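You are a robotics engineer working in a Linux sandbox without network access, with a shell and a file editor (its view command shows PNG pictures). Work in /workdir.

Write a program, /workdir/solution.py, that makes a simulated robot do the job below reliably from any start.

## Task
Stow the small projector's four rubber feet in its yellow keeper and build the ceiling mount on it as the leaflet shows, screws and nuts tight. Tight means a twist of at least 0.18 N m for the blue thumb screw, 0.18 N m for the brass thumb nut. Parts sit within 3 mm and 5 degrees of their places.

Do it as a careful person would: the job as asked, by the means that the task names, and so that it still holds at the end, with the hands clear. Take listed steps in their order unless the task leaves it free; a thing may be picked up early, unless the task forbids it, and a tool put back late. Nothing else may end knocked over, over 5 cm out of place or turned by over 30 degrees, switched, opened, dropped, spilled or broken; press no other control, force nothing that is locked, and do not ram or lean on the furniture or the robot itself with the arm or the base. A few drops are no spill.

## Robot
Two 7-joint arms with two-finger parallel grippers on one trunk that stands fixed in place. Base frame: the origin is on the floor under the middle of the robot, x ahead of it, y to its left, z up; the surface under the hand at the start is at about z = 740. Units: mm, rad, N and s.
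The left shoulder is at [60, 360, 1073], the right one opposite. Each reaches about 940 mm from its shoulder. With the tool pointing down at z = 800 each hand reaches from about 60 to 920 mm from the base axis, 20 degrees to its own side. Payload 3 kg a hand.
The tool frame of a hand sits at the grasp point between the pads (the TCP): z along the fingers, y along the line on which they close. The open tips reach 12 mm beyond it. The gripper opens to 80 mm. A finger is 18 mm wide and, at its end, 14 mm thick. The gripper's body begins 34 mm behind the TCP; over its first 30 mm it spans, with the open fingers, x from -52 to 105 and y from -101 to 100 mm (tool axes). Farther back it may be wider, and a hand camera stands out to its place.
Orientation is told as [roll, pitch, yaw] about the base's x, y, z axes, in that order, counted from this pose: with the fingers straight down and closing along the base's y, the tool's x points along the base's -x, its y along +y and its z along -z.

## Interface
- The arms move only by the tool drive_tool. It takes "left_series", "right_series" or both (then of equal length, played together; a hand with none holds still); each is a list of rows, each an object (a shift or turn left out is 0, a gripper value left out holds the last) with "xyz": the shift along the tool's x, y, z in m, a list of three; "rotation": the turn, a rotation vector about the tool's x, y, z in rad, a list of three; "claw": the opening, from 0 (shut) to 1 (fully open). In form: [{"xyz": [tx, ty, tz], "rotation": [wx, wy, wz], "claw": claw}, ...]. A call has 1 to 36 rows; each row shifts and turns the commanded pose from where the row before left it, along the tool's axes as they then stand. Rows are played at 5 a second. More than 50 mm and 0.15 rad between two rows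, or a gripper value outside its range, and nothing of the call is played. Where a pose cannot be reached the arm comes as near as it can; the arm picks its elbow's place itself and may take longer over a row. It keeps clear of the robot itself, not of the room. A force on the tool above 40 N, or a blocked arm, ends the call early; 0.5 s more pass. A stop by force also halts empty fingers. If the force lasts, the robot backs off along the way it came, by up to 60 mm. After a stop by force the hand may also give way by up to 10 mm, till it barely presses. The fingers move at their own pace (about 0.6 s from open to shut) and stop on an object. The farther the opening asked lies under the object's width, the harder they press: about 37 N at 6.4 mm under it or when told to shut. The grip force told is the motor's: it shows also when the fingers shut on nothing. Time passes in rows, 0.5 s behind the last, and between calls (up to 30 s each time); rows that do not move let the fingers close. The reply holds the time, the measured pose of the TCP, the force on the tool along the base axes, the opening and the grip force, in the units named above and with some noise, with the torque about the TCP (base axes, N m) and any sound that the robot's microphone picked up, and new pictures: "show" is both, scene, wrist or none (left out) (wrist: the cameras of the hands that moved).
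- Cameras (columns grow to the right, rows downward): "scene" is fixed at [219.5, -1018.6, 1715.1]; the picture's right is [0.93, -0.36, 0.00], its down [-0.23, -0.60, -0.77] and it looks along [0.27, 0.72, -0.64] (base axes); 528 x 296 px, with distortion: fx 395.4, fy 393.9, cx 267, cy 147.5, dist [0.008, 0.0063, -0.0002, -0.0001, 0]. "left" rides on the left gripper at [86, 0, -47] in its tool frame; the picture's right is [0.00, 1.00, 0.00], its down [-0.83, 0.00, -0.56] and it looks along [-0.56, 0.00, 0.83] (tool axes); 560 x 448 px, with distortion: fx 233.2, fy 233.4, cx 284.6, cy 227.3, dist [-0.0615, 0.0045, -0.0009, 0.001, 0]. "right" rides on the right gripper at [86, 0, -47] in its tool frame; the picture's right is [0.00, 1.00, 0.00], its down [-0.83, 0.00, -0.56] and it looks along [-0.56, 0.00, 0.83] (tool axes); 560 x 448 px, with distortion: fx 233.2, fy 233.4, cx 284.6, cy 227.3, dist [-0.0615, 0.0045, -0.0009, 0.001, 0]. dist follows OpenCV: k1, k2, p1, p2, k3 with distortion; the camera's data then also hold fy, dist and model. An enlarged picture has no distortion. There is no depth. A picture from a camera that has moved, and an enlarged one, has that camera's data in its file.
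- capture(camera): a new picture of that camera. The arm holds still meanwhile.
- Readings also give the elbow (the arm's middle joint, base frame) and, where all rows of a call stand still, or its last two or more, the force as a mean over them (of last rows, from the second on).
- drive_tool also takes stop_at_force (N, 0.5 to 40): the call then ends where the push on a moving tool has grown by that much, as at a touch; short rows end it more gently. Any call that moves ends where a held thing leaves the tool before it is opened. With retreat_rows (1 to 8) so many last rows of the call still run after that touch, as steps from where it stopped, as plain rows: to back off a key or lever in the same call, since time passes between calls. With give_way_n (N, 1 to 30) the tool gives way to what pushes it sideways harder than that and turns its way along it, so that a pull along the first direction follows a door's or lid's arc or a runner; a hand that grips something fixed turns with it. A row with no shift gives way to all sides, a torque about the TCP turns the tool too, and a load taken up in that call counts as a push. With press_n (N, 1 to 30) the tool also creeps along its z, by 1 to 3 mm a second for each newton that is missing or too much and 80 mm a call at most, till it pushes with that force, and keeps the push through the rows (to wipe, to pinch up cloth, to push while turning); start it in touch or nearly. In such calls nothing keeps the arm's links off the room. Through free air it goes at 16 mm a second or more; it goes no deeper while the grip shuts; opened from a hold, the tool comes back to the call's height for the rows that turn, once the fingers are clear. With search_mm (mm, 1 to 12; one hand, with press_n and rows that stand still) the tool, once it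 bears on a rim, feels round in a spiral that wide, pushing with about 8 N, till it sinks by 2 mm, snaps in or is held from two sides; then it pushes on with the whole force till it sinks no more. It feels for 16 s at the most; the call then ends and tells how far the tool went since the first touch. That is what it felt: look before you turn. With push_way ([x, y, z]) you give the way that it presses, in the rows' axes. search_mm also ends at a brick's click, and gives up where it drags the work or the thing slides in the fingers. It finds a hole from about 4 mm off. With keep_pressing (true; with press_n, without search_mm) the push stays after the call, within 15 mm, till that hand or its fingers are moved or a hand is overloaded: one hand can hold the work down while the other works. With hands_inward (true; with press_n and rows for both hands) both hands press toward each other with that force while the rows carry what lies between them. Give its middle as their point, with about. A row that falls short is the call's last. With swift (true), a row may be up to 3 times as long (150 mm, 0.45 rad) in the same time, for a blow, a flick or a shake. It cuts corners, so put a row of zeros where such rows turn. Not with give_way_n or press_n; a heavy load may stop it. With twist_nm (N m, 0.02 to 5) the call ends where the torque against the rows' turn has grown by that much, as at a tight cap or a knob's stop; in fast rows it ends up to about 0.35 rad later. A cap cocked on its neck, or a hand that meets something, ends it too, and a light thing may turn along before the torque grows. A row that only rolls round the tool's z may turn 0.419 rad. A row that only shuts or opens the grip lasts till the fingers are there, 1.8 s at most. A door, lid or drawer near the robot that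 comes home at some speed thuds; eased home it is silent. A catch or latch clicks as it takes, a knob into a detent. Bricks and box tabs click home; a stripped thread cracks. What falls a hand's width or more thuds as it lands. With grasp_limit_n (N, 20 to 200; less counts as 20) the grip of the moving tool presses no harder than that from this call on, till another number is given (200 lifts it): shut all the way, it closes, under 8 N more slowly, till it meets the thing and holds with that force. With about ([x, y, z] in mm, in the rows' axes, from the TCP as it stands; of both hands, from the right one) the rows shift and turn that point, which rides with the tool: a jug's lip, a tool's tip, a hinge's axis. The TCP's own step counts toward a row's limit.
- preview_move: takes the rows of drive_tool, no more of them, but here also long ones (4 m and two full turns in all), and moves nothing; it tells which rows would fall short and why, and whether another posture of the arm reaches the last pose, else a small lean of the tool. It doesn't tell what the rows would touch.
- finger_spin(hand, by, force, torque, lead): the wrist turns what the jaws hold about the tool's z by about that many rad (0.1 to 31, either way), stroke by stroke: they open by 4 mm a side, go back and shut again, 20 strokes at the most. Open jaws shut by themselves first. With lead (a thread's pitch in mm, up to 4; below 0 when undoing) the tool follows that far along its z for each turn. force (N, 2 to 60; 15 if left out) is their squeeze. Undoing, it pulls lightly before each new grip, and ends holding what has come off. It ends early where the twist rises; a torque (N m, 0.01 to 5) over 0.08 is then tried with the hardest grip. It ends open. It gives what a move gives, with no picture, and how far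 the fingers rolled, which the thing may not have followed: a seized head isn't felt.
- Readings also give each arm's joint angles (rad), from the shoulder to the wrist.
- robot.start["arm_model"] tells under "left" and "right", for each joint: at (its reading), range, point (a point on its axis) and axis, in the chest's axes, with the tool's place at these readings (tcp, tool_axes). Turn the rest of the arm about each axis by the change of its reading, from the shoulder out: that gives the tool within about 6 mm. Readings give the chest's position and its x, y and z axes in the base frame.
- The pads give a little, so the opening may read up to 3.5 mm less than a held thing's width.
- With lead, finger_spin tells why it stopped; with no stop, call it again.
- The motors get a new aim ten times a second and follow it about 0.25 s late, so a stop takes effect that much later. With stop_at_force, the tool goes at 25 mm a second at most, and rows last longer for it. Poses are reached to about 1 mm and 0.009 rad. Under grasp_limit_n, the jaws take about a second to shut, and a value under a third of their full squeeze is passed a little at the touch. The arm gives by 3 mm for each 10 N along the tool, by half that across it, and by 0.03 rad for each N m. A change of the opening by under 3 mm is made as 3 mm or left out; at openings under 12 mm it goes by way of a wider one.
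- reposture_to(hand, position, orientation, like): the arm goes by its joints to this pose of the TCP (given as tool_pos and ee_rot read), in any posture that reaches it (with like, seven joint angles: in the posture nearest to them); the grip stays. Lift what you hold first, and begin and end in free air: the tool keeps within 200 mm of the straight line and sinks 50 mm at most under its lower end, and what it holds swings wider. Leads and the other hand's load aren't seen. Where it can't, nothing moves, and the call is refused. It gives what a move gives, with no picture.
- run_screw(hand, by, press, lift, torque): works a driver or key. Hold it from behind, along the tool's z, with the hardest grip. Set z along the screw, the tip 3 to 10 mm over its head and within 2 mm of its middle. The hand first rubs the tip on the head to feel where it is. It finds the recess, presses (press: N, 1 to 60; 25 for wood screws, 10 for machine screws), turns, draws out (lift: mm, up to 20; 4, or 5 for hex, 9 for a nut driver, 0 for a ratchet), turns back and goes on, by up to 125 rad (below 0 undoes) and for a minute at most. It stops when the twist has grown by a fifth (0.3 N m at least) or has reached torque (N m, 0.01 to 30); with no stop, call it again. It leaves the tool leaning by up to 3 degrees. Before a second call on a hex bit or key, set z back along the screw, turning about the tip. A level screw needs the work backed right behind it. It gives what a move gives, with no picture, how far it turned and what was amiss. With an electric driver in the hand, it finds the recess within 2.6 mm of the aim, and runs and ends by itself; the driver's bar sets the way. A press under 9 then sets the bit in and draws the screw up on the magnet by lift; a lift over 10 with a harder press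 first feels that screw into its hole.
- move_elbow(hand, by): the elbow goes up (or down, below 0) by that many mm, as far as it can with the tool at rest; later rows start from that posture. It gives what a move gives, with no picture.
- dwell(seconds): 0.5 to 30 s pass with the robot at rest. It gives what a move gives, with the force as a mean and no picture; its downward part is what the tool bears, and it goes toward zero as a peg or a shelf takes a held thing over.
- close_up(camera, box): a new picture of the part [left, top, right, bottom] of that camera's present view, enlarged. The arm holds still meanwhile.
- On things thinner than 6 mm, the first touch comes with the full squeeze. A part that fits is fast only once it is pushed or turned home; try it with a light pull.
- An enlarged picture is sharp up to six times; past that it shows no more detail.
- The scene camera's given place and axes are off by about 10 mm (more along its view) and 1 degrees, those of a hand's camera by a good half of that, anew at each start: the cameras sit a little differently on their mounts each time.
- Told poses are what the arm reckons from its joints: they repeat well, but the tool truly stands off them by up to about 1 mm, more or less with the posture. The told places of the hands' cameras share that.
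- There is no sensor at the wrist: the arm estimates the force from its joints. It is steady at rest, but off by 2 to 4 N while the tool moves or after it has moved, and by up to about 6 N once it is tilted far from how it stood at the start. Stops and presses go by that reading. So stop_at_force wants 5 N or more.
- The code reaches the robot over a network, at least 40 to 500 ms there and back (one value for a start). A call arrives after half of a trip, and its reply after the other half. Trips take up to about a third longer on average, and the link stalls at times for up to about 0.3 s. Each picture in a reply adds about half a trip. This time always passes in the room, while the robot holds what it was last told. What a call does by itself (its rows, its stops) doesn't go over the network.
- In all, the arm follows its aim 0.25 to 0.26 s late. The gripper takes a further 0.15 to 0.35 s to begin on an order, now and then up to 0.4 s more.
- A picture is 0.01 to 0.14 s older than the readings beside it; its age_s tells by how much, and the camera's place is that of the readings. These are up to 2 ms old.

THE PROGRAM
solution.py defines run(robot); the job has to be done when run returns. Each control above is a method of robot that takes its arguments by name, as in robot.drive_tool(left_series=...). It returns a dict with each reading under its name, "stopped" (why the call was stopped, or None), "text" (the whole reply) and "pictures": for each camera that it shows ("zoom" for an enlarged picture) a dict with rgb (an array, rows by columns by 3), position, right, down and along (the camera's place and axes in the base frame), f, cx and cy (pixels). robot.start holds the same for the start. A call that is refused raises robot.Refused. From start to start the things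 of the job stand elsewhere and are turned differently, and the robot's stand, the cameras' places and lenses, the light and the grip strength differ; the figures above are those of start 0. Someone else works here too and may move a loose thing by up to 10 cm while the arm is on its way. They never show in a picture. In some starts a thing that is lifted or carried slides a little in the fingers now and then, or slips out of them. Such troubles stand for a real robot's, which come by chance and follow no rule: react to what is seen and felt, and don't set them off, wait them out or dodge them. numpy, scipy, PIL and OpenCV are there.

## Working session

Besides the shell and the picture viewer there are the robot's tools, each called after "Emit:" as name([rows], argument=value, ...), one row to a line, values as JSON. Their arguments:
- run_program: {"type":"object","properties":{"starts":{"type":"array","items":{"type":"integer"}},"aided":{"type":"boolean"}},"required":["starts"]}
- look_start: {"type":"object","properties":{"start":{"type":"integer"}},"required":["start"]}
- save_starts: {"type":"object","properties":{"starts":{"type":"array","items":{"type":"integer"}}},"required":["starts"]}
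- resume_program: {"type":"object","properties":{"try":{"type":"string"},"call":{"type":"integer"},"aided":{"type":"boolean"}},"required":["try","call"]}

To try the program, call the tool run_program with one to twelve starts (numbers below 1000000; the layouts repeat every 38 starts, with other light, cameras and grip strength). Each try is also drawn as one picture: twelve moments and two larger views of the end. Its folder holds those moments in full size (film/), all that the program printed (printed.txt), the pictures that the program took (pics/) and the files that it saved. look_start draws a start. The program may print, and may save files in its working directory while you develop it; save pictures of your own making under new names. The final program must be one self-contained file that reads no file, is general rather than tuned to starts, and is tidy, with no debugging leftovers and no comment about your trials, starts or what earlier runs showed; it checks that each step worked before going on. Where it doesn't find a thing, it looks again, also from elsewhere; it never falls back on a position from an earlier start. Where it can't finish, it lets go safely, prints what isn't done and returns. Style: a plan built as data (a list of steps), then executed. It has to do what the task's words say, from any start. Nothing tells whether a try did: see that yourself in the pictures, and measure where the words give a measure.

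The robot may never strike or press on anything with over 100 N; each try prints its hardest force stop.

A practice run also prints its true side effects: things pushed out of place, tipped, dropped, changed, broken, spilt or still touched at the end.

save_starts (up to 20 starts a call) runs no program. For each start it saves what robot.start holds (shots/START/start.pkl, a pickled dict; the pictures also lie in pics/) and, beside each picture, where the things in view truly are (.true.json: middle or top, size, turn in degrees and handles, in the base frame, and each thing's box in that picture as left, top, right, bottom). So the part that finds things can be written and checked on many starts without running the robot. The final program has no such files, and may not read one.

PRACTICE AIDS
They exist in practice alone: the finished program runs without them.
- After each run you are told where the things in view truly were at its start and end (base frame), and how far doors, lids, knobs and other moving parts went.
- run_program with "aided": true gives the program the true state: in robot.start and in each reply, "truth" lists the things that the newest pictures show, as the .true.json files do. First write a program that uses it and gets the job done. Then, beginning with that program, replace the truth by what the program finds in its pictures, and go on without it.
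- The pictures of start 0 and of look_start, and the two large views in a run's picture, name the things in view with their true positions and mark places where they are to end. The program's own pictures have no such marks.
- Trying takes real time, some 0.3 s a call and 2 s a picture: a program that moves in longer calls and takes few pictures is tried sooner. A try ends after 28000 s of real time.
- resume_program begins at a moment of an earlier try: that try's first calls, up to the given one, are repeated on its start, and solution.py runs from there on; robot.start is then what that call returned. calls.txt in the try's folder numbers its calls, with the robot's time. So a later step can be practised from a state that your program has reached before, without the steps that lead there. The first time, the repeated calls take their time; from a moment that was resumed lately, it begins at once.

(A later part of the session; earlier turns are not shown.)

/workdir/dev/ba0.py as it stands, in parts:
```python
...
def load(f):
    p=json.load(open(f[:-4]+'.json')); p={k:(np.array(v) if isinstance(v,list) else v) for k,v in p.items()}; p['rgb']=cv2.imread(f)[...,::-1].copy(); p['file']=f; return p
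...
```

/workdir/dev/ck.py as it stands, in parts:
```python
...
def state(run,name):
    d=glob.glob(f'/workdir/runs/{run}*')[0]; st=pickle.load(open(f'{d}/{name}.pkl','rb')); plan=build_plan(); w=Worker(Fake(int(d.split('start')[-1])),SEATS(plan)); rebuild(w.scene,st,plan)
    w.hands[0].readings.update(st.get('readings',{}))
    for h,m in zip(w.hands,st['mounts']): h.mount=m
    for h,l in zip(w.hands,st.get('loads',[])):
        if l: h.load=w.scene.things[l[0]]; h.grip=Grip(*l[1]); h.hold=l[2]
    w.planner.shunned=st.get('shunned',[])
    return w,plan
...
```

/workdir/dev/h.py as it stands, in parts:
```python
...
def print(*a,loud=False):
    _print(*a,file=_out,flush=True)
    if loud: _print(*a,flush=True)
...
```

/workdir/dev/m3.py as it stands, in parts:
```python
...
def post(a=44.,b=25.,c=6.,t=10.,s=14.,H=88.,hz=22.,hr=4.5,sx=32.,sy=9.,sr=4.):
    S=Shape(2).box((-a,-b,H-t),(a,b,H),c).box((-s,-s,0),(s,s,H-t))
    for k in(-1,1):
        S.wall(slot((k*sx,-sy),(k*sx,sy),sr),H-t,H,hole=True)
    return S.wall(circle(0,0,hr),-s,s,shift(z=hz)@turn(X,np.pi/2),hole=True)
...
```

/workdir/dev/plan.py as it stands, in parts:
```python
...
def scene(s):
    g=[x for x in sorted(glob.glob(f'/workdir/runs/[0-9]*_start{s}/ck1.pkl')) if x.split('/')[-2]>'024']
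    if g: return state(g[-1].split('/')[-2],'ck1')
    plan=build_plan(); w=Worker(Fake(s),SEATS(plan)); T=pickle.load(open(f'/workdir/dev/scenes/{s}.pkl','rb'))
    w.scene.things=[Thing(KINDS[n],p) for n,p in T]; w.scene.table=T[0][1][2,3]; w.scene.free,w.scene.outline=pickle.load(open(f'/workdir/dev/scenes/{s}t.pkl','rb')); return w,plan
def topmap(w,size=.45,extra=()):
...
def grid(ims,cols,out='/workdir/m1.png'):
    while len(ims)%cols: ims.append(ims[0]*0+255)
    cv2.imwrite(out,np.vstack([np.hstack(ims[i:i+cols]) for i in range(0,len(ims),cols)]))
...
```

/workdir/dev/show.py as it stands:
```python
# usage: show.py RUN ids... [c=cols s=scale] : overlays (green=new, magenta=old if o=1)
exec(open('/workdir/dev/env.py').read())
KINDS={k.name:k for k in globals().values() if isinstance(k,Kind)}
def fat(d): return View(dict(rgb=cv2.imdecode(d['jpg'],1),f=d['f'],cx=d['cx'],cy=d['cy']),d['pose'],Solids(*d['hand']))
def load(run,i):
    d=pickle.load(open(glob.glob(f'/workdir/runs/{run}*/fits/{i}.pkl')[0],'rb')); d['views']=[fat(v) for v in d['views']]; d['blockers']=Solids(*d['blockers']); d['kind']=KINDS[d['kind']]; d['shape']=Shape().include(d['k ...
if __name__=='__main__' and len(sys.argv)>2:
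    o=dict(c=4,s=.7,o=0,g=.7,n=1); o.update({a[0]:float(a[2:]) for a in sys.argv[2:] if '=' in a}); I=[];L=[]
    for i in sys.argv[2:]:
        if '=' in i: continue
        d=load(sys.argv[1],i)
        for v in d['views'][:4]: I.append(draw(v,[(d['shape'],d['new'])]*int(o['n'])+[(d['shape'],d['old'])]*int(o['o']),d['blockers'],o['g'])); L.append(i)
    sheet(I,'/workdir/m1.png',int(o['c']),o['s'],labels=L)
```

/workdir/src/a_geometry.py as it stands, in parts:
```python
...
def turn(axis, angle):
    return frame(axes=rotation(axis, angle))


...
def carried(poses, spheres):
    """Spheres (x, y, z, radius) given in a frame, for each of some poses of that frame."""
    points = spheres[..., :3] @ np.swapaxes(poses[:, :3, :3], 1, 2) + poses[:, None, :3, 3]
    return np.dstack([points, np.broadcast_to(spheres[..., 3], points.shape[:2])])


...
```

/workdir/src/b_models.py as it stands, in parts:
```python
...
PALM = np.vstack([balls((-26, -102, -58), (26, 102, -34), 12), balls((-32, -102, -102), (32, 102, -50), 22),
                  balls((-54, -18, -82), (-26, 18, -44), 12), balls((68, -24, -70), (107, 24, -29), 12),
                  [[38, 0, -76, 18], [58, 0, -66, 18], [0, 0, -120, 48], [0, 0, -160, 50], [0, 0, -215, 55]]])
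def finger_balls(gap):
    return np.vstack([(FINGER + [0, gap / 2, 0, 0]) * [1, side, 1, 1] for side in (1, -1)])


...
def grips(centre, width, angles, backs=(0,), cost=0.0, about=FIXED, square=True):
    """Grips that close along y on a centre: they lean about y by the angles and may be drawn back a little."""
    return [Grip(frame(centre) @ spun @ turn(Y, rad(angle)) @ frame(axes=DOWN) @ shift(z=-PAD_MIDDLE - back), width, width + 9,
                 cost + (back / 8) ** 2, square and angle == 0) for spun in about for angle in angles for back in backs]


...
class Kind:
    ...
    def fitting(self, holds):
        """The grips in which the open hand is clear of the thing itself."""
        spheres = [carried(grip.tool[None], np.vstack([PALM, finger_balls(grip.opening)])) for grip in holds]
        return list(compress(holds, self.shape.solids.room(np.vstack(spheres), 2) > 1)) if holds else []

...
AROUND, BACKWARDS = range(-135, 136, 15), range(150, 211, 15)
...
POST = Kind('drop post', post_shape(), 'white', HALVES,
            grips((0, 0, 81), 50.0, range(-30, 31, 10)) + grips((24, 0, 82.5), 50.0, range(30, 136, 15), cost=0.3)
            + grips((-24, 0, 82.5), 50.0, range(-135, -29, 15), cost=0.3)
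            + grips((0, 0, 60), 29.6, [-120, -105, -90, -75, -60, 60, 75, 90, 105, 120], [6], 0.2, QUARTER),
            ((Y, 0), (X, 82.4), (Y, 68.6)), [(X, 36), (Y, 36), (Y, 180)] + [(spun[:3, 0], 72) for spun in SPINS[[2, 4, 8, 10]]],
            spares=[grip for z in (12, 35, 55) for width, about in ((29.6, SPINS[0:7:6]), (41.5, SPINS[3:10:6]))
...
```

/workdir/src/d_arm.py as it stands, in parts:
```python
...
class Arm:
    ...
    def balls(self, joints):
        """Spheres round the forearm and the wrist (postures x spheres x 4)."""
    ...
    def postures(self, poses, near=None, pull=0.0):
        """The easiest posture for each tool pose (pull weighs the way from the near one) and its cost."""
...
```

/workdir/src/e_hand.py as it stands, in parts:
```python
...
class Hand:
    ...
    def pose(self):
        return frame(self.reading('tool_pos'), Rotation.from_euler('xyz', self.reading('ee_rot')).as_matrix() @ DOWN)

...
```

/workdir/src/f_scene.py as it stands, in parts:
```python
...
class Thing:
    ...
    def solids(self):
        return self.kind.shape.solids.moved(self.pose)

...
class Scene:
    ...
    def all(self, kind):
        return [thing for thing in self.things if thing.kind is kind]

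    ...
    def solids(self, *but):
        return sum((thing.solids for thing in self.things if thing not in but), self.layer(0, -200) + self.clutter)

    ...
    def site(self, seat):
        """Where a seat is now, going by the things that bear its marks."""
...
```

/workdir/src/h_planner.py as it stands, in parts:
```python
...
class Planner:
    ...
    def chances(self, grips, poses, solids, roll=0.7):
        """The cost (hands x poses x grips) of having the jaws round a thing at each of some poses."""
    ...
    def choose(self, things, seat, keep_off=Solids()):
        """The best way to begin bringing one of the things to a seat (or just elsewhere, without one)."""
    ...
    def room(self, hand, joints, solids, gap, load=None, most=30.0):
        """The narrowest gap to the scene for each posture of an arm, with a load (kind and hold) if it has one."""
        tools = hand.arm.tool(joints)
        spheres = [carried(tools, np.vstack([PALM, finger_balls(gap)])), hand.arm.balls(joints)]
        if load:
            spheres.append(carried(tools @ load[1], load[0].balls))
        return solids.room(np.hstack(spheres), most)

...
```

View /workdir/m1.png

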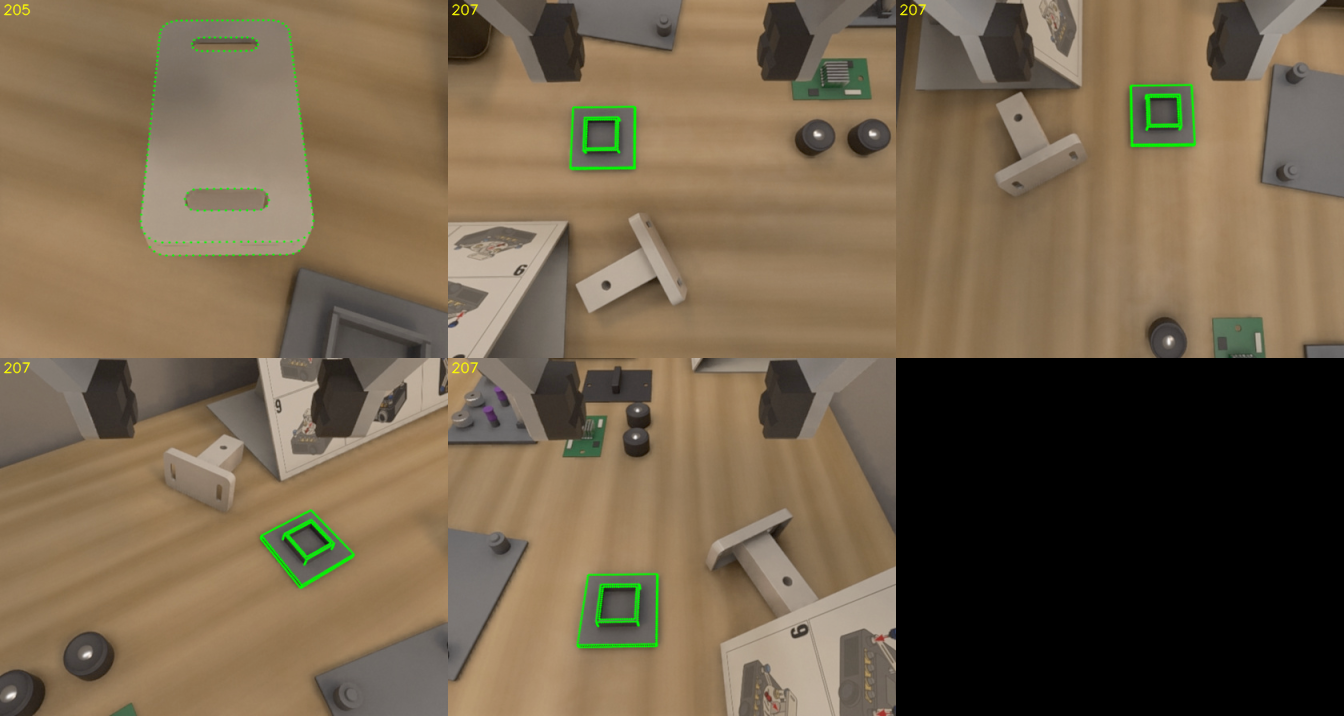

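```bash
cd /workdir && for r in 040_start32 043_start25; do grep -B4 -A6 "post was not between" runs/$r/log.txt | cut -c1-200; echo; done; grep -h -A3 "transfer drop post" runs/04[3-8]_*/log.txt | grep -v "fit#.*measure" | cut -c1-130 | grep -v "^--" | paste - - - | sed 's/  */ /g' | cut -c1-230 | head -70
```

```text
   projector moved by 5.4
   sits False out -110.04 aside 297.29 angle 16.2
 transfer drop post left [909.  78. 784.] -> [399. 420. 753.] STOP lean [39, 54] w 51.0 SPARE cpu 198
  fit#228 sight drop post ok sup 0.89 n 354 d [ 0.65 -0.19 -0.32] rot 0.1
 SETBACK sb2 call 1627: the drop post was not between the jaws as planned @ place>pick>grasp
  find#19 drop post x1 4v 18s 0.35(880,83,759 81°) 0.26(862,232,887 73°)
  find#20 drop post x1 4v 3s 0.71(881,83,759 82°)
   sits False out -134.51 aside 268.92 angle 84.1
 transfer drop post left [881.  84. 759.] -> [484. 510. 754.] STOP lean [15, 15] w 29.6 SPARE cpu 220
  fit#229 sight drop post ok sup 0.96 n 214 d [0.02 0.02 0.18] rot 0.5
   gap 29.9 grip 28.0
--
  fit#260 inspect drop post ok sup 0.83 n 1209 d [ 0.26 -0.2   0.02] rot 0.1
   sits True out -0.01 aside 0.20 angle 0.2
  fit#261 inspect locking pin ok sup 0.74 n 865 d [-0.06  0.39 -0.66] rot 1.1
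   sits True out 0.19 aside 0.72 angle 1.1
DONE t 2167 cpu 226 | pull | 31:thumb nut could not be lifted | pull | pull | 34:drop post was not between jaws as planned (5 events)

   sits False out -110.86 aside 471.91 angle 89.1
 transfer drop post left [938. 340. 784.] -> [354. 435. 753.] STOP lean [37, 60] w 51.0 SPARE cpu 86
  fit#205 sight drop post ok sup 0.87 n 345 d [-0.5   0.65 -0.26] rot 0.3
   [1408 drive_tool STOP: stopped in row 1 (left hand): the held thing left the tool; the commanded pose is now the measured one] [-1.3  1.2  0. ]
 SETBACK sb2 call 1410: the drop post was not between the jaws as planned @ place>pick>grasp
  fit#206 look_about post stand ok sup 0.74 n 1379 d [ 0.03  0.96 -0.05] rot 0.1
  find#12 drop post x1 4v 3s 0.69(903,340,759 82°)
   sits False out -135.17 aside 449.14 angle 114.7
 transfer drop post left [904. 341. 760.] -> [ 395. -209.  754.] STOP lean [37, 37] w 29.6  cpu 90
  fit#207 sight drop post ok sup 0.74 n 339 d [0.18 0.07 0.34] rot 0.3
   gap 30.0 grip 29.8
--
  fit#238 inspect drop post ok sup 0.87 n 1266 d [-0.44  0.25  0.29] rot 0.5
   sits True out 0.30 aside 0.36 angle 0.3
  fit#239 inspect locking pin ok sup 0.74 n 842 d [ 0.11 -0.58 -0.21] rot 1.3
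   sits True out 0.69 aside 0.36 angle 1.3
DONE t 2070 cpu 95 | pull | pull | 10:there is no room for hand at thumb screw | pull | 34:drop post was not between jaws as planned (5 events)

 transfer drop post left [792. 90. 760.] -> [496. 120. 851.] final lean [7, 90] w 29.6 cpu 69	 fit#194 sight drop post ok sup 0.90 n 338 d [-0.21 -0.37 0.34] rot 0.3	 gap 30.0 grip 22.6
 transfer drop post left [938. 340. 784.] -> [354. 435. 753.] STOP lean [37, 60] w 51.0 SPARE cpu 86	 fit#205 sight drop post ok sup 0.87 n 345 d [-0.5 0.65 -0.26] rot 0.3	 [1408 drive_tool STOP: stopped in row 1 (left hand): the 
 SETBACK sb2 call 1410: the drop post was not between the jaws as planned @ place>pick>grasp	 transfer drop post left [904. 341. 760.] -> [ 395. -209. 754.] STOP lean [37, 37] w 29.6 cpu 90	 fit#207 sight drop post ok sup 0.74 n 3
 gap 30.0 grip 29.8	 transfer drop post left [ 395. -164. 760.] -> [605. 5. 851.] final lean [8, 90] w 29.6 cpu 91	 fit#211 sight drop post ok sup 0.90 n 336 d [-0.24 -0.73 -0.01] rot 1.2
 gap 30.0 grip 29.9	 transfer drop post left [862. 201. 782.] -> [905. 450. 739.] STOP lean [30, 29] w 50.0 cpu 70	 SETBACK sb2 call 358: the left arm finds no clear path @ gather>pick>hover_over>travel>follow_path
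 transfer drop post left [862. 201. 782.] -> [485. 510. 739.] STOP lean [30, 29] w 50.0 cpu 72	 SETBACK sb3 call 358: the left arm finds no clear path @ gather>pick>hover_over>travel>follow_path	 transfer drop post left [862. 201.
 SETBACK sb4 call 358: the left arm finds no clear path @ gather>pick>hover_over>travel>follow_path	 transfer drop post left [862. 201. 782.] -> [485. 510. 739.] STOP lean [30, 29] w 50.0 cpu 77	 SETBACK sb5 call 358: the left arm
 transfer drop post left [862. 201. 782.] -> [905. 450. 739.] STOP lean [30, 29] w 50.0 cpu 79	 SETBACK sb6 call 358: the left arm finds no clear path @ gather>pick>hover_over>travel>follow_path	 transfer drop post left [862. 201.
 SETBACK sb7 call 358: the left arm finds no clear path @ gather>pick>hover_over>travel>follow_path	 transfer drop post left [862. 201. 782.] -> [905. 450. 739.] STOP lean [30, 29] w 50.0 cpu 83	 SETBACK sb8 call 358: the left arm
 transfer drop post left [862. 201. 782.] -> [485. 510. 739.] STOP lean [30, 29] w 50.0 cpu 85	 SETBACK sb9 call 358: the left arm finds no clear path @ gather>pick>hover_over>travel>follow_path	ENOUGH at 10 t 531 cpu 85 | pull | 
 transfer drop post left [877. 294. 760.] -> [463. 82. 754.] STOP lean [37, 37] w 29.6 cpu 104	 fit#211 sight drop post ok sup 0.96 n 216 d [-0.35 0.46 0.33] rot 0.6	 gap 30.0 grip 37.2
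 transfer drop post right [425. 60. 760.] -> [684. 9. 850.] final lean [8, 89] w 29.6 cpu 104	 fit#215 sight drop post ok sup 0.92 n 336 d [0.45 0.72 0.24] rot 0.7	 gap 30.0 grip 36.8
 transfer drop post left [869. 310. 783.] -> [643. 43. 851.] final lean [30, 30] w 50.0 cpu 69	 fit#196 sight drop post ok sup 0.91 n 285 d [-0.05 -1.13 0.36] rot 0.2	 gap 50.0 grip 40.7
 transfer drop post left [920. 361. 783.] -> [684. 65. 851.] final lean [30, 29] w 50.0 cpu 76	 fit#212 sight drop post ok sup 0.89 n 291 d [-0.65 -0.45 0.58] rot 0.1	 gap 50.2 grip 23.3
 transfer drop post left [763. 382. 784.] -> [605. 34. 851.] final lean [0, 0] w 50.0 cpu 76	 fit#200 sight drop post ok sup 0.89 n 214 d [-0.22 -0.84 0.02] rot 0.1	 gap 49.8 grip 27.5
 transfer drop post left [854. 100. 784.] -> [354. 405. 754.] STOP lean [33, 38] w 51.0 SPARE cpu 53	 fit#49 sight drop post ok sup 0.82 n 286 d [ 0. -0.21 0.23] rot 0.1	 gap 50.6 grip 39.9
 transfer drop post left [394. 405. 770.] -> [669. -42. 851.] final lean [39, 30] w 50.0 cpu 84	 fit#220 sight drop post ok sup 0.90 n 287 d [-0.06 0.2 -0.23] rot 0.2	 gap 49.9 grip 39.7
 transfer drop post left [933. 212. 770.] -> [ 420. -200. 754.] STOP lean [42, 42] w 29.6 SPARE cpu 83	 fit#207 sight drop post ok sup 0.75 n 273 d [-0.23 0.23 -0.24] rot 0.4	 gap 30.0 grip 28.8
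 transfer drop post right [ 440. -166. 770.] -> [668. 35. 851.] final lean [38, 30] w 50.0 cpu 83	 fit#211 sight drop post ok sup 0.84 n 287 d [0.35 0.95 0.24] rot 0.2	 gap 50.2 grip 29.1
 transfer drop post left [896. 422. 784.] -> [665. 104. 851.] final lean [20, 19] w 50.0 cpu 100	 fit#215 sight drop post ok sup 0.89 n 271 d [-0.57 -0.11 0.46] rot 0.2	 gap 50.0 grip 26.2
 transfer drop post left [900. 265. 769.] -> [ 420. -200. 754.] STOP lean [50, 51] w 50.0 cpu 99	 fit#226 sight drop post ok sup 0.82 n 304 d [-0.44 -0.32 -0.01] rot 0.3	 gap 49.9 grip 44.4
 transfer drop post right [ 440. -166. 770.] -> [603. 136. 851.] final lean [48, 19] w 50.0 cpu 100	 fit#230 sight drop post ok sup 0.85 n 275 d [-0.26 0.77 -0.71] rot 0.3	 gap 49.9 grip 43.8
 transfer drop post left [855. 356. 784.] -> [637. 39. 851.] final lean [9, 9] w 50.0 cpu 83	 fit#202 sight drop post ok sup 0.95 n 254 d [-0.12 -1.33 -0.05] rot 0.3	 gap 49.8 grip 40.3
 transfer drop post left [861. 200. 784.] -> [905. 450. 739.] STOP lean [30, 29] w 50.0 cpu 62	 fit#43 sight drop post ok sup 0.83 n 291 d [ 0.85 -0.81 -0.34] rot 0.2	 gap 49.9 grip 27.1
 transfer drop post left [905. 450. 784.] -> [601. 61. 851.] final lean [29, 30] w 50.0 cpu 107	 fit#224 sight drop post ok sup 0.90 n 287 d [ 0.3 -0.09 -0.33] rot 0.1	 gap 49.9 grip 27.1
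 transfer drop post left [815. 324. 784.] -> [672. 38. 851.] final lean [0, 0] w 50.0 cpu 96	 fit#203 sight drop post ok sup 0.97 n 214 d [-0.45 -0.22 0.41] rot 0.3	 gap 49.9 grip 40.8
 transfer drop post left [895. 384. 783.] -> [680. 89. 851.] final lean [30, 29] w 50.0 cpu 70	 fit#193 sight drop post ok sup 0.99 n 189 d [-1.27 -0.43 0.19] rot 0.2	 gap 50.1 grip 25.8
 transfer drop post left [827. 252. 775.] -> [362. 536. 759.] STOP lean [38, 38] w 41.5 SPARE cpu 74	 fit#197 sight drop post ok sup 0.70 n 397 d [-0.68 -0.27 0.24] rot 0.6	 gap 42.1 grip 36.9
 transfer drop post left [369. 490. 760.] -> [456. 101. 851.] final lean [7, 89] w 29.6 cpu 78	 fit#202 sight drop post ok sup 0.88 n 335 d [-0.12 0.39 0.43] rot 0.3	 gap 29.7 grip 37.4
 transfer drop post left [795. 316. 784.] -> [673. 3. 852.] final lean [0, 0] w 50.0 cpu 93	 fit#207 sight drop post ok sup 0.95 n 214 d [-0.27 -0.39 0.5 ] rot 0.1	 gap 49.8 grip 41.1
 transfer drop post left [861. 305. 783.] -> [627. 30. 850.] final lean [10, 9] w 50.0 cpu 84	 fit#210 sight drop post ok sup 0.90 n 252 d [ 0.12 -0.36 -0.23] rot 0.2	 gap 49.8 grip 43.5
 transfer drop post left [794. 466. 784.] -> [656. 101. 851.] final lean [0, 0] w 50.0 cpu 74	 fit#194 sight drop post ok sup 0.91 n 214 d [-0.13 -1.28 -0.06] rot 0.4	 gap 49.8 grip 32.5
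 transfer drop post left [825. 403. 760.] -> [670. 83. 851.] final lean [7, 90] w 29.6 cpu 72	 fit#206 sight drop post ok sup 0.89 n 336 d [ 0.95 -0.78 0.11] rot 0.4	 gap 30.1 grip 32.7
 transfer drop post left [796. 443. 784.] -> [648. 121. 851.] final lean [0, 0] w 50.0 cpu 74	 fit#207 sight drop post ok sup 0.99 n 214 d [-0.55 -0.05 -0.13] rot 0.2	 gap 50.0 grip 25.0
 transfer drop post left [773. 322. 784.] -> [569. 166. 851.] final lean [0, 0] w 50.0 cpu 68	 fit#204 sight drop post ok sup 0.98 n 214 d [-0.47 -0.35 -0.08] rot 0.2	 gap 49.7 grip 34.1
 transfer drop post left [758. 174. 784.] -> [692. -28. 850.] final lean [5, 29] w 50.0 cpu 68	 fit#198 sight drop post FAIL sup 0.14/0.28 n 287 d [-6.65 -1.91 -0.37] rot 3.1	 SETBACK sb2 call 1253: the drop post is not seen where
 fit#199 look_about arm tray ok sup 0.73 n 1250 d [-0.17 -0.09 -0.21] rot 0.0	 transfer drop post left [752. 164. 768.] -> [410. -11. 753.] STOP lean [35, 36] w 50.0 cpu 72	 fit#201 sight drop post ok sup 0.76 n 293 d [ 0.02 -0.07
 gap 50.0 grip 34.7	 transfer drop post right [410. 30. 769.] -> [692. -28. 850.] final lean [38, 30] w 50.0 cpu 72	 fit#205 sight drop post ok sup 0.87 n 287 d [ 1.08 -0.25 0.38] rot 0.3
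 gap 50.0 grip 35.3	 transfer drop post left [896. 360. 784.] -> [676. 19. 852.] final lean [44, 44] w 50.0 cpu 87	 fit#203 sight drop post ok sup 0.83 n 292 d [-0.21 -0.42 -0.34] rot 0.2
 gap 50.0 grip 24.0	 transfer drop post left [847. 375. 785.] -> [591. 121. 851.] final lean [10, 9] w 50.0 cpu 100	 fit#218 sight drop post ok sup 0.92 n 245 d [-1.4 0.18 -0.03] rot 0.1
 gap 49.9 grip 35.5	 transfer drop post left [843. 394. 792.] -> [614. 161. 851.] final lean [10, 10] w 50.0 cpu 94	 fit#198 sight drop post ok sup 0.98 n 212 d [-0.58 0.11 0.2 ] rot 0.3
 gap 49.8 grip 40.3	 transfer drop post left [887. 229. 784.] -> [630. 18. 851.] final lean [29, 29] w 50.0 cpu 103	 fit#214 sight drop post ok sup 0.86 n 287 d [-0.05 -0.99 0.35] rot 0.1
 gap 50.0 grip 30.2	 transfer drop post left [775. 347. 784.] -> [603. 56. 852.] final lean [0, 0] w 50.0 cpu 121	 fit#217 sight drop post ok sup 0.98 n 214 d [-0.41 -0.32 0.57] rot 0.1
 gap 49.9 grip 35.5	 transfer drop post left [825. 351. 783.] -> [545. 39. 851.] final lean [0, 0] w 50.0 cpu 84	 fit#205 sight drop post ok sup 0.92 n 214 d [ 0.34 -0.69 0.47] rot 0.1
 SETBACK sb5 call 1273: the drop post was not between the jaws as planned @ place>pick>grasp	 fit#206 look_about arm tray ok sup 0.69/0.73 n 727 d [0.14 0.08 0.18] rot 0.0	 transfer drop post left [909. 454. 784.] -> [628. 132. 85
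 fit#211 sight drop post ok sup 0.89 n 287 d [-0.95 -0.71 0.34] rot 0.1	 gap 50.2 grip 32.2	
```

```bash
cd /workdir && cat dev/ck.py dev/plan.py dev/env.py; python - <<'E'
import pickle,numpy as np
np.set_printoptions(precision=2,suppress=True,linewidth=170)
import sys
exec(open('/workdir/dev/env.py').read())
for n in ('ck34','sb5','sb6'):
    st=pickle.load(open(f'/workdir/runs/048_start86/{n}.pkl','rb'))
    r=st['readings']; print(n,{k:r[k] for k in r if k.startswith('left_')}, st['table'])
    for t in st['things']:
        if t[0] in('drop post','post stand','leaflet'): print(t[0],t[1][:3].ravel())
E
```

```text
SEATS=lambda plan:[s.seat for s in plan if s.action=='place']
# offline worker from a run's checkpoint: w,plan=state('016_start0','ck6')
exec(open('/workdir/dev/show.py').read().split("if __name__")[0])
class Fake:
    class Refused(Exception): pass
    def __init__(s,n): s.start=pickle.load(open(f'/workdir/shots/{n%38}/start.pkl','rb'))
def rebuild(sc,st,plan):
    sc.table,sc.free,sc.outline=st['table'],st['free'],st['outline']; sc.things=[]; sc.clutter=Solids(*st.get("clutter",()))
    if sc.free.shape[1]==2: sc.free=np.c_[sc.free,np.full(len(sc.free),45)]
    for n,p,s,f in st['things']:
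        t=Thing(KINDS[n],p); t.seat=next((x.seat for x in plan if x.seat and x.seat.name==s),None); t.fast=bool(f&1); t.aligned=f>1; sc.things.append(t)
def state(run,name):
    d=glob.glob(f'/workdir/runs/{run}*')[0]; st=pickle.load(open(f'{d}/{name}.pkl','rb')); plan=build_plan(); w=Worker(Fake(int(d.split('start')[-1])),SEATS(plan)); rebuild(w.scene,st,plan)
    w.hands[0].readings.update(st.get('readings',{}))
    for h,m in zip(w.hands,st['mounts']): h.mount=m
    for h,l in zip(w.hands,st.get('loads',[])):
        if l: h.load=w.scene.things[l[0]]; h.grip=Grip(*l[1]); h.hold=l[2]
    w.planner.shunned=st.get('shunned',[])
    return w,plan
def finds(run,i):
    d=glob.glob(f'/workdir/runs/{run}*')[0]; f=pickle.load(open(f'{d}/finds/{i}.pkl','rb')); V=[]
    for x in pickle.load(open(f'{d}/finds/v{f["views"]}.pkl','rb')): v=fat(x); v.wood=x['wood']; V.append(v)
    sc=Scene(740); rebuild(sc,f['scene'],build_plan()); return KINDS[f['kind']],f['count'],V,sc,f['region'],f['found']
def things(w):
    for t in w.scene.things: print(' ',t.kind.name,t.middle,'tilt %d'%np.degrees(np.arccos(np.clip(t.pose[2,2],-1,1))),t.seat and t.seat.name or '')
# offline planner test with perfect execution
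exec(open('/workdir/dev/ck.py').read())
def scene(s):
    g=[x for x in sorted(glob.glob(f'/workdir/runs/[0-9]*_start{s}/ck1.pkl')) if x.split('/')[-2]>'024']
    if g: return state(g[-1].split('/')[-2],'ck1')
    plan=build_plan(); w=Worker(Fake(s),SEATS(plan)); T=pickle.load(open(f'/workdir/dev/scenes/{s}.pkl','rb'))
    w.scene.things=[Thing(KINDS[n],p) for n,p in T]; w.scene.table=T[0][1][2,3]; w.scene.free,w.scene.outline=pickle.load(open(f'/workdir/dev/scenes/{s}t.pkl','rb')); return w,plan
def topmap(w,size=.45,extra=()):
    im=np.full((int(800*size),int(1240*size),3),255,np.uint8); px=lambda p:np.round(np.c_[(620-p[:,1])*size,(1050-p[:,0])*size]).astype(np.int32)
    cv2.polylines(im,[px(w.scene.outline)],True,(150,150,150))
    col=dict(white=(0,160,0),dark=(0,0,0),blue=(255,0,0),yellow=(0,170,220),red=(0,0,255),grey=(130,130,130))
    for t in w.scene.things:
        for h in t.solids.hulls(): cv2.polylines(im,[cv2.convexHull(px(h))],True,col[t.kind.colour])
    for h in list(extra)+list(w.scene.clutter.hulls()): cv2.polylines(im,[cv2.convexHull(px(h))],True,(255,0,255))
    for y in(360,-360): cv2.circle(im,tuple(px(np.array([[60,y]]))[0].tolist()),int(795*size),(200,200,255))
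    return im
def grid(ims,cols,out='/workdir/m1.png'):
    while len(ims)%cols: ims.append(ims[0]*0+255)
    cv2.imwrite(out,np.vstack([np.hstack(ims[i:i+cols]) for i in range(0,len(ims),cols)]))
def stuck(s):
    w,plan=scene(s); rebuild(w.scene,pickle.load(open(f'/workdir/dev/stuck{s}.pkl','rb')),plan); return w,plan
def label(im,t): cv2.putText(im,str(t),(5,18),0,.6,(0,0,0),2); return im
import glob,pickle,sys,json,os,time
os.environ.setdefault('OPENBLAS_NUM_THREADS','1')
for _f in sorted(glob.glob('/workdir/src/*.py')): exec(compile(open(_f).read(),_f,'exec'))
np.set_printoptions(precision=2,suppress=True,linewidth=170)
def draw(view,items,blockers=None,gamma=0.7,size=None):
    im=(255*(view.rgb/255.)**gamma).astype(np.uint8).copy()
    for k,(sh,po) in enumerate(items):
        p,t=view.edges(sh,po,blockers or Solids(),most=1500)
        for u in view.project(apply(po,p)): cv2.circle(im,tuple(np.round(u*16).astype(int)),12,[(0,255,0),(255,0,255),(0,255,255)][k%3],-1,cv2.LINE_AA,4)
    return im
def sheet(ims,out,cols=3,scale=1.0,rot=True,labels=None):
    w,h=int(560*scale),int(448*scale); o=[]
    for k,m in enumerate(ims):
        m=cv2.resize(m[::-1,::-1] if rot else m,(w,h),interpolation=cv2.INTER_AREA).copy()
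        if labels: cv2.putText(m,str(labels[k]),(3,14),0,0.45,(255,255,0),1,cv2.LINE_AA)
        o.append(m)
    while len(o)%cols: o.append(o[0]*0)
    cv2.imwrite(out,np.vstack([np.hstack(o[i:i+cols]) for i in range(0,len(o),cols)])[...,::-1])
def camT(p):
    T=np.eye(4); u,_,v=np.linalg.svd(np.array([p['right'],p['down'],p['along']]).T); T[:3,:3]=u@v; T[:3,3]=p['position']; return T
ck34 {'left_tool_pos': [490.2, 41.7, 934.6], 'left_ee_rot': [0.0, -0.002, -2.517], 'left_ft_force': [-0.3, -0.9, -2.9], 'left_ft_torque': [0.03, 0.09, 0.12], 'left_finger_gap': 35.9, 'left_grip_force': 0.0, 'left_joint angles': [0.328, 0.161, 0.311, 2.257, -0.072, 0.731, -1.831], 'left_elbow': [173.1, 295.0, 1372.1], 'left_mean force': [-0.2, -0.77, -2.91]} 739.7089384323542
leaflet [  1.    -0.     0.   872.91   0.     1.     0.01  32.02  -0.    -0.01   1.   739.49]
drop post [ -0.95   0.31  -0.   824.6   -0.31  -0.95  -0.   351.48  -0.    -0.     1.   739.38]
post stand [ -0.    -1.     0.   775.24   1.    -0.     0.   276.1   -0.     0.     1.   740.41]
sb5 {'left_tool_pos': [825.8, 350.2, 894.1], 'left_ee_rot': [0.001, 0.0, 0.314], 'left_ft_force': [-0.7, -0.8, -3.3], 'left_ft_torque': [0.01, -0.04, -0.11], 'left_finger_gap': 58.9, 'left_grip_force': 0.0, 'left_joint angles': [0.08, 0.904, -0.106, 1.147, 0.091, 1.096, 0.286], 'left_elbow': [359.0, 344.9, 1203.9], 'left_mean force': [-0.33, -1.07, -2.18]} 739.7089384323542
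leaflet [  1.    -0.     0.   872.91   0.     1.     0.01  32.02  -0.    -0.01   1.   739.49]
drop post [  0.95  -0.31   0.   824.88   0.31   0.95  -0.   350.75  -0.     0.     1.   739.85]
post stand [ -0.    -1.     0.   775.24   1.    -0.     0.   276.1   -0.     0.     1.   740.41]
sb6 {'left_tool_pos': [823.3, 246.0, 978.5], 'left_ee_rot': [-0.002, -0.012, 1.569], 'left_ft_force': [-0.1, 0.0, -1.7], 'left_ft_torque': [-0.08, -0.11, 0.1], 'left_finger_gap': 58.9, 'left_grip_force': 0.1, 'left_joint angles': [0.309, 0.873, -0.278, 1.007, 0.208, 1.286, 1.637], 'left_elbow': [345.8, 292.9, 1215.1], 'left_mean force': [-0.16, 0.05, -1.67]} 739.7089384323542
leaflet [  1.    -0.     0.   872.91   0.     1.     0.01  32.02  -0.    -0.01   1.   739.49]
post stand [ -0.    -1.     0.   775.09   1.    -0.     0.   275.74  -0.     0.     1.   740.22]
drop post [ -0.88   0.06  -0.47 941.88  -0.47  -0.12   0.87 266.36  -0.     0.99   0.13 754.09]
```

```bash
cd /workdir && cat > dev/t.py <<'E'
exec(open('/workdir/dev/plan.py').read())
w,plan=state('048_start86','sb6'); post=w.scene.all(POST)[0]; seat=plan[34].seat
grid([topmap(w,.8)],1)
print(len(POST.grips),len(POST.spares))
def attempt():
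    t=time.process_time()
    try:
        m=w.planner.choose([post],seat); print('ok',m.hand.side,m.grip.width,m.site.pose[:3,3],(m.source@m.grip.tool)[:3,2:].T)
    except Blocked as e: print(e)
    print(time.process_time()-t)
attempt()
S=w.scene.solids(post)
print(np.isfinite(w.planner.chances(POST.spares,post.pose@POST.turns,S)).sum(), np.isfinite(w.planner.chances(POST.spares,post.pose@POST.turns,S,9)).sum())
G=[g for x in(-33,33) for g in grips((x,0,82.5),11.0,[*AROUND,*BACKWARDS],(0,6),0.5,turn(X,[np.pi/2]))]
G=POST.fitting(G); print(len(G))
c=w.planner.chances(G,post.pose@POST.turns,S); print(np.sort(c.ravel())[:10])
POST.spares+=[g._replace(spare=True) for g in G]
attempt()
E
python dev/t.py
```

```text
27 745
no way is found to move the drop post
0.14112694500000011
0 0
58
[inf inf inf inf inf inf inf inf inf inf]
no way is found to move the drop post
0.1476881459999997
```

View /workdir/m1.png

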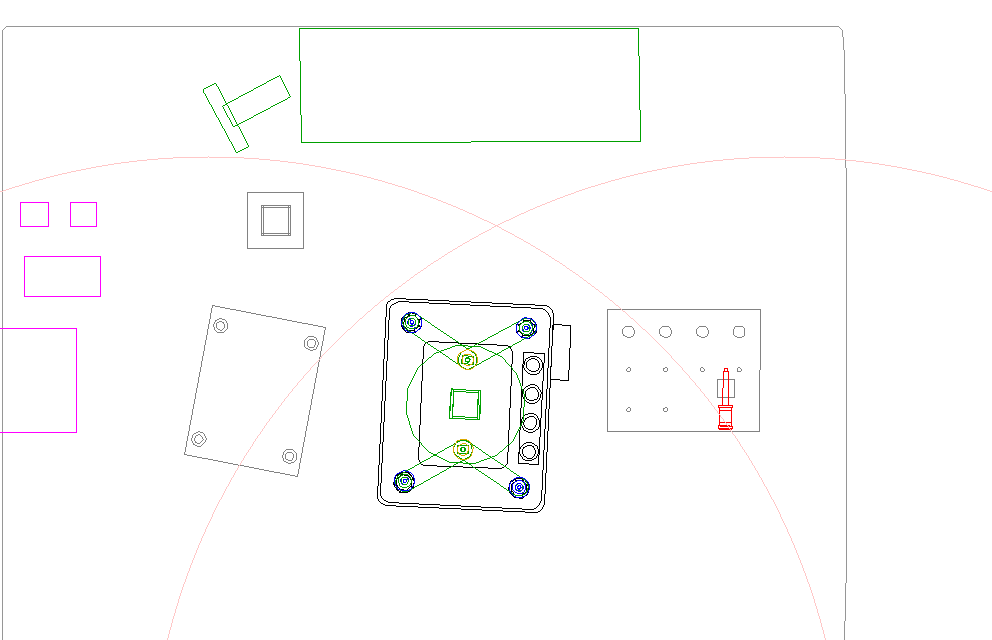

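```bash
cd /workdir && cat src/d_arm.py | sed -n 1,99p; cat >> dev/t.py <<'E'
tools=(post.pose@POST.turns)[:,None]@np.array([g.tool for g in G]); tools=tools.reshape(-1,4,4)
for t,g in zip(tools,G+G):
    lean=np.degrees(np.arccos(-t[2,2]))
    if lean<93:
        r=[S.room(carried(t[None],b),30)[0] for b in (PALM,finger_balls(g.opening))]
        j,s=w.hands[0].arm.postures(t[None]); print(t[:3,3].round(),t[:3,2],int(lean),np.round(r,1),s, S.room(w.hands[0].arm.balls(j),30))
E
python dev/t.py
```

```text
# -------------------------------------------------------------------------------------------- kinematics

def spin(axis, angle, v):
    c, s = np.cos(angle)[..., None], np.sin(angle)[..., None]
    return v * c + np.cross(axis, v) * s + axis * (v @ axis)[..., None] * (1 - c)


def angle_about(axis, a, b):
    return np.arctan2(np.cross(a, b) @ axis, dot(a, b) - (a @ axis) * (b @ axis))


def two_turns(first, second, p, q):
    """Both pairs of angles about two square axes that take p to q (second, then first); NaN where none does."""
    a, b = q @ first, p @ second
    rest = dot(p, p) - a * a - b * b
    rest = np.sqrt(np.where(rest >= 0, rest, np.nan)) * np.reshape([1, -1], (2,) + (1,) * rest.ndim)
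    middle = a[..., None] * first + b[..., None] * second + rest[..., None] * np.cross(first, second)
    return angle_about(first, middle, q), angle_about(second, p, middle)


class Arm:
    """A seven-joint arm whose first three axes meet in the shoulder and whose fifth and sixth in the wrist."""

    def __init__(self, model, chest):
        self.zero = np.array(model['at'])
        self.low, self.high = np.array(model['range']).T
        self.points, self.axes = apply(chest, model['point']), unit(model['axis']) @ chest[:3, :3].T
        self.tool_at_zero = chest @ frame(model['tcp'], np.array(model['tool_axes']).T)
        self.shoulder, self.elbow, self.wrist = self.points[[1, 3, 5]]
        self.easy = np.array([0, 0.3, 0, 1.8, 0, 1.1, (self.low[6] + self.high[6]) / 2])

    def links(self, joints):
        """How each link has moved from the model's posture."""
        poses = [np.eye(4)]
        for k, (point, axis) in enumerate(zip(self.points, self.axes)):
            axes = rotation(axis, joints[..., k] - self.zero[k])
            poses.append(poses[-1] @ frame(point - axes @ point, axes))
        return poses[1:]

    def tool(self, joints):
        return self.links(joints)[6] @ self.tool_at_zero

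    def balls(self, joints):
        """Spheres round the forearm and the wrist (postures x spheres x 4)."""
        links = self.links(joints)
        groups = [(3, [self.elbow + share * (self.wrist - self.elbow) for share in (0, 0.25, 0.5, 0.75)], 85),
                  (4, [self.wrist + side * self.axes[5] for side in (-80, -40, 0, 40, 80)], 60)]
        found = [(np.array(points) @ np.swapaxes(links[k][:, :3, :3], 1, 2) + links[k][:, None, :3, 3], radius)
                 for k, points, radius in groups]
        return np.hstack([np.dstack([points, np.full(points.shape[:2], radius)]) for points, radius in found])

    def strain(self, joints):
        """A cost that grows towards the joints' limits and the stretched elbow; infinite beyond them."""
        room = np.minimum(joints - self.low, self.high - joints)
        room[..., 3] = np.minimum(room[..., 3], joints[..., 3] - 0.58)
        cost = (np.maximum(0.45 - room, 0) ** 2 @ [12, 12, 12, 30, 12, 12, 12]
                + (joints - self.easy) ** 2 @ [0.1, 0.05, 0.15, 0.03, 0.12, 0.03, 0.05])
        return np.where((room > 0.06).all(-1), cost, np.inf)

    def postures(self, poses, near=None, pull=0.0):
        """The easiest posture for each tool pose (pull weighs the way from the near one) and its cost."""
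        e, s, w = self.axes, self.shoulder, self.wrist
        moves = poses @ inverse(self.tool_at_zero)
        last = np.linspace(self.low[6] + 0.1, self.high[6] - 0.1, np.clip(10000 // (len(poses) + 1), 56, 560)) - self.zero[6]
        shoulder = ((s - moves[:, :3, 3])[:, None] @ moves[:, :3, :3])
        shoulder = spin(e[6], last, shoulder - self.points[6]) + self.points[6] - w
        upper, fore = s - self.elbow, w - self.elbow
        bend = (upper @ upper + fore @ fore - dot(shoulder, shoulder)) / (2 * np.linalg.norm(upper) * np.linalg.norm(fore))
        fourth = wrap(angle_about(e[3], fore, -upper) + np.pi - np.arccos(np.where(np.abs(bend) < 1, bend, np.nan)))
        fifth, sixth = two_turns(e[4], e[5], shoulder, spin(e[3], -fourth, upper) - fore)
        outer = self.in_range(np.stack(np.broadcast_arrays(fourth, fifth, sixth, last), -1), 3)
        valid = ((outer > self.low[3:]) & (outer < self.high[3:])).all(-1)
        which, outer = np.nonzero(valid)[1], outer[valid]
        seen = []
        for v in e[2], e[1]:
            for k in range(3, 7):
                v = spin(e[k], self.zero[k] - outer[:, k - 3], v)
            seen.append((moves[which, :3, :3] @ v[..., None])[..., 0])
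        first, second = two_turns(e[0], e[1], np.broadcast_to(e[2], seen[0].shape), seen[0])
        third = angle_about(e[2], e[1], spin(e[1], -second, spin(e[0], -first, seen[1])))
        inner = self.in_range(np.stack([first, second, third], -1), 0).reshape(-1, 3)
        joints, which = np.c_[inner, np.vstack([outer, outer])], np.r_[which, which]
        cost = self.strain(joints) + (pull * ((joints - near) ** 2).sum(-1) if pull else 0)
        order = np.argsort(-np.nan_to_num(cost, nan=np.inf, posinf=np.inf))
        best, costs = np.tile(self.easy, (len(poses), 1)), np.full(len(poses), np.inf)
        order = order[np.isfinite(cost[order])]
        best[which[order]], costs[which[order]] = joints[order], cost[order]
        costs[np.linalg.norm(poses[:, :2, 3] - s[:2] * [1, -1], axis=1) < 320] = np.inf  # the other shoulder is in the way
        return best, costs

    def posture(self, pose):
        return self.postures(pose[None])[0][0]

    def in_range(self, changes, first):
        span = slice(first, first + changes.shape[-1])
        middle = (self.low[span] + self.high[span]) / 2
        return middle + wrap(self.zero[span] + changes - middle)


27 745
no way is found to move the drop post
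0.1413178049999999
0 0
58
[inf inf inf inf inf inf inf inf inf inf]
no way is found to move the drop post
0.14300218500000006
[935. 355. 767.] [-0.66 -0.25 -0.7 ] 45 [24.9 11.6] [inf] [30.]
[939. 356. 771.] [-0.66 -0.25 -0.7 ] 45 [29.1 15.8] [inf] [30.]
[935. 355. 767.] [-0.79 -0.35 -0.5 ] 60 [ 6.1 11.8] [inf] [30.]
[940. 357. 770.] [-0.79 -0.35 -0.5 ] 60 [ 9.1 14.8] [inf] [30.]
[935. 355. 766.] [-0.87 -0.43 -0.26] 74 [-12.3  12.6] [inf] [30.]
[941. 358. 767.] [-0.87 -0.43 -0.26] 74 [-10.7  14.1] [inf] [30.]
[935. 356. 765.] [-0.88 -0.47 -0.  ] 89 [-29.   10.5] [inf] [30.]
[941. 358. 765.] [-0.88 -0.47 -0.  ] 89 [-29.   10.5] [inf] [30.]
[931. 352. 774.] [ 0.17  0.23 -0.96] 16 [-2.6 18.3] [inf] [30.]
[933. 354. 768.] [-0.06  0.12 -0.99] 7 [18.  13.7] [inf] [30.]
[933. 353. 774.] [-0.06  0.12 -0.99] 7 [15.7 19.7] [inf] [30.]
[933. 354. 768.] [-0.28 -0.01 -0.96] 16 [30.  12.6] [inf] [30.]
[935. 354. 774.] [-0.28 -0.01 -0.96] 16 [30.  18.4] [inf] [30.]
[934. 355. 768.] [-0.49 -0.14 -0.86] 30 [30.  11.9] [inf] [30.]
[937. 355. 773.] [-0.49 -0.14 -0.86] 30 [30. 17.] [inf] [30.]
[871. 321. 765.] [0.88 0.47 0.  ] 90 [-45.1   9.9] [2.2] [12.11]
[866. 319. 765.] [0.88 0.47 0.  ] 90 [-45.    9.9] [2.09] [10.31]
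[871. 321. 765.] [ 0.84  0.49 -0.25] 75 [-37.2  12.3] [inf] [30.]
[866. 318. 767.] [ 0.84  0.49 -0.25] 75 [-38.7  13.8] [inf] [30.]
[872. 321. 766.] [ 0.74  0.47 -0.49] 60 [-40.2  11.6] [1.1] [7.56]
[867. 319. 769.] [ 0.74  0.47 -0.49] 60 [-41.4  14.5] [1.07] [11.56]
[872. 322. 767.] [ 0.58  0.42 -0.7 ] 45 [-24.6  11.3] [0.36] [18.61]
[869. 319. 771.] [ 0.58  0.42 -0.7 ] 45 [-20.4  15.5] [0.36] [19.62]
[873. 322. 768.] [ 0.39  0.34 -0.86] 31 [-14.2  11.6] [0.23] [30.]
[870. 320. 773.] [ 0.39  0.34 -0.86] 31 [-9.8 16.7] [0.23] [30.]
[874. 322. 768.] [ 0.17  0.23 -0.96] 16 [-14.8  12.3] [1.08] [30.]
[873. 321. 774.] [ 0.17  0.23 -0.96] 16 [-11.3  18. ] [0.84] [30.]
[874. 323. 768.] [-0.06  0.12 -0.99] 7 [-19.   13.5] [inf] [30.]
[875. 322. 774.] [-0.06  0.12 -0.99] 7 [-19.6  19.4] [inf] [30.]
[875. 323. 768.] [-0.28 -0.01 -0.96] 16 [-18.1  12.3] [inf] [30.]
[877. 323. 774.] [-0.28 -0.01 -0.96] 16 [-18.1  18.1] [inf] [30.]
[871. 321. 765.] [0.88 0.47 0.  ] 90 [-45.1   9.9] [2.2] [12.11]
[866. 319. 765.] [0.88 0.47 0.  ] 90 [-45.    9.9] [2.09] [10.31]
[871. 321. 765.] [ 0.84  0.49 -0.25] 75 [-37.2  12.3] [inf] [30.]
[866. 318. 767.] [ 0.84  0.49 -0.25] 75 [-38.7  13.8] [inf] [30.]
[872. 321. 766.] [ 0.74  0.47 -0.49] 60 [-40.2  11.6] [1.1] [7.56]
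[867. 319. 769.] [ 0.74  0.47 -0.49] 60 [-41.4  14.5] [1.07] [11.56]
[872. 322. 767.] [ 0.58  0.42 -0.7 ] 45 [-24.6  11.3] [0.36] [18.61]
[869. 319. 771.] [ 0.58  0.42 -0.7 ] 45 [-20.4  15.5] [0.36] [19.62]
[873. 322. 768.] [ 0.39  0.34 -0.86] 31 [-14.2  11.6] [0.23] [30.]
[870. 320. 773.] [ 0.39  0.34 -0.86] 31 [-9.8 16.7] [0.23] [30.]
[874. 322. 768.] [ 0.17  0.23 -0.96] 16 [-14.8  12.3] [1.08] [30.]
[873. 321. 774.] [ 0.17  0.23 -0.96] 16 [-11.3  18. ] [0.84] [30.]
[874. 323. 768.] [-0.06  0.12 -0.99] 7 [-19.   13.5] [inf] [30.]
[875. 322. 774.] [-0.06  0.12 -0.99] 7 [-19.6  19.4] [inf] [30.]
[875. 323. 768.] [-0.28 -0.01 -0.96] 16 [-18.1  12.3] [inf] [30.]
[877. 323. 774.] [-0.28 -0.01 -0.96] 16 [-18.1  18.1] [inf] [30.]
[931. 352. 774.] [ 0.17  0.23 -0.96] 16 [-2.6 18.3] [inf] [30.]
[933. 354. 768.] [-0.06  0.12 -0.99] 7 [18.  13.7] [inf] [30.]
[933. 353. 774.] [-0.06  0.12 -0.99] 7 [15.7 19.7] [inf] [30.]
[933. 354. 768.] [-0.28 -0.01 -0.96] 16 [30.  12.6] [inf] [30.]
[935. 354. 774.] [-0.28 -0.01 -0.96] 16 [30.  18.4] [inf] [30.]
[934. 355. 768.] [-0.49 -0.14 -0.86] 30 [30.  11.9] [inf] [30.]
[937. 355. 773.] [-0.49 -0.14 -0.86] 30 [30. 17.] [inf] [30.]
[935. 355. 767.] [-0.66 -0.25 -0.7 ] 45 [24.9 11.6] [inf] [30.]
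[939. 356. 771.] [-0.66 -0.25 -0.7 ] 45 [29.1 15.8] [inf] [30.]
[935. 355. 767.] [-0.79 -0.35 -0.5 ] 60 [ 6.1 11.8] [inf] [30.]
[940. 357. 770.] [-0.79 -0.35 -0.5 ] 60 [ 9.1 14.8] [inf] [30.]
[935. 355. 766.] [-0.87 -0.43 -0.26] 74 [-12.3  12.6] [inf] [30.]
[941. 358. 767.] [-0.87 -0.43 -0.26] 74 [-10.7  14.1] [inf] [30.]
[935. 356. 765.] [-0.88 -0.47 -0.  ] 89 [-29.   10.5] [inf] [30.]
[941. 358. 765.] [-0.88 -0.47 -0.  ] 89 [-29.   10.5] [inf] [30.]
```

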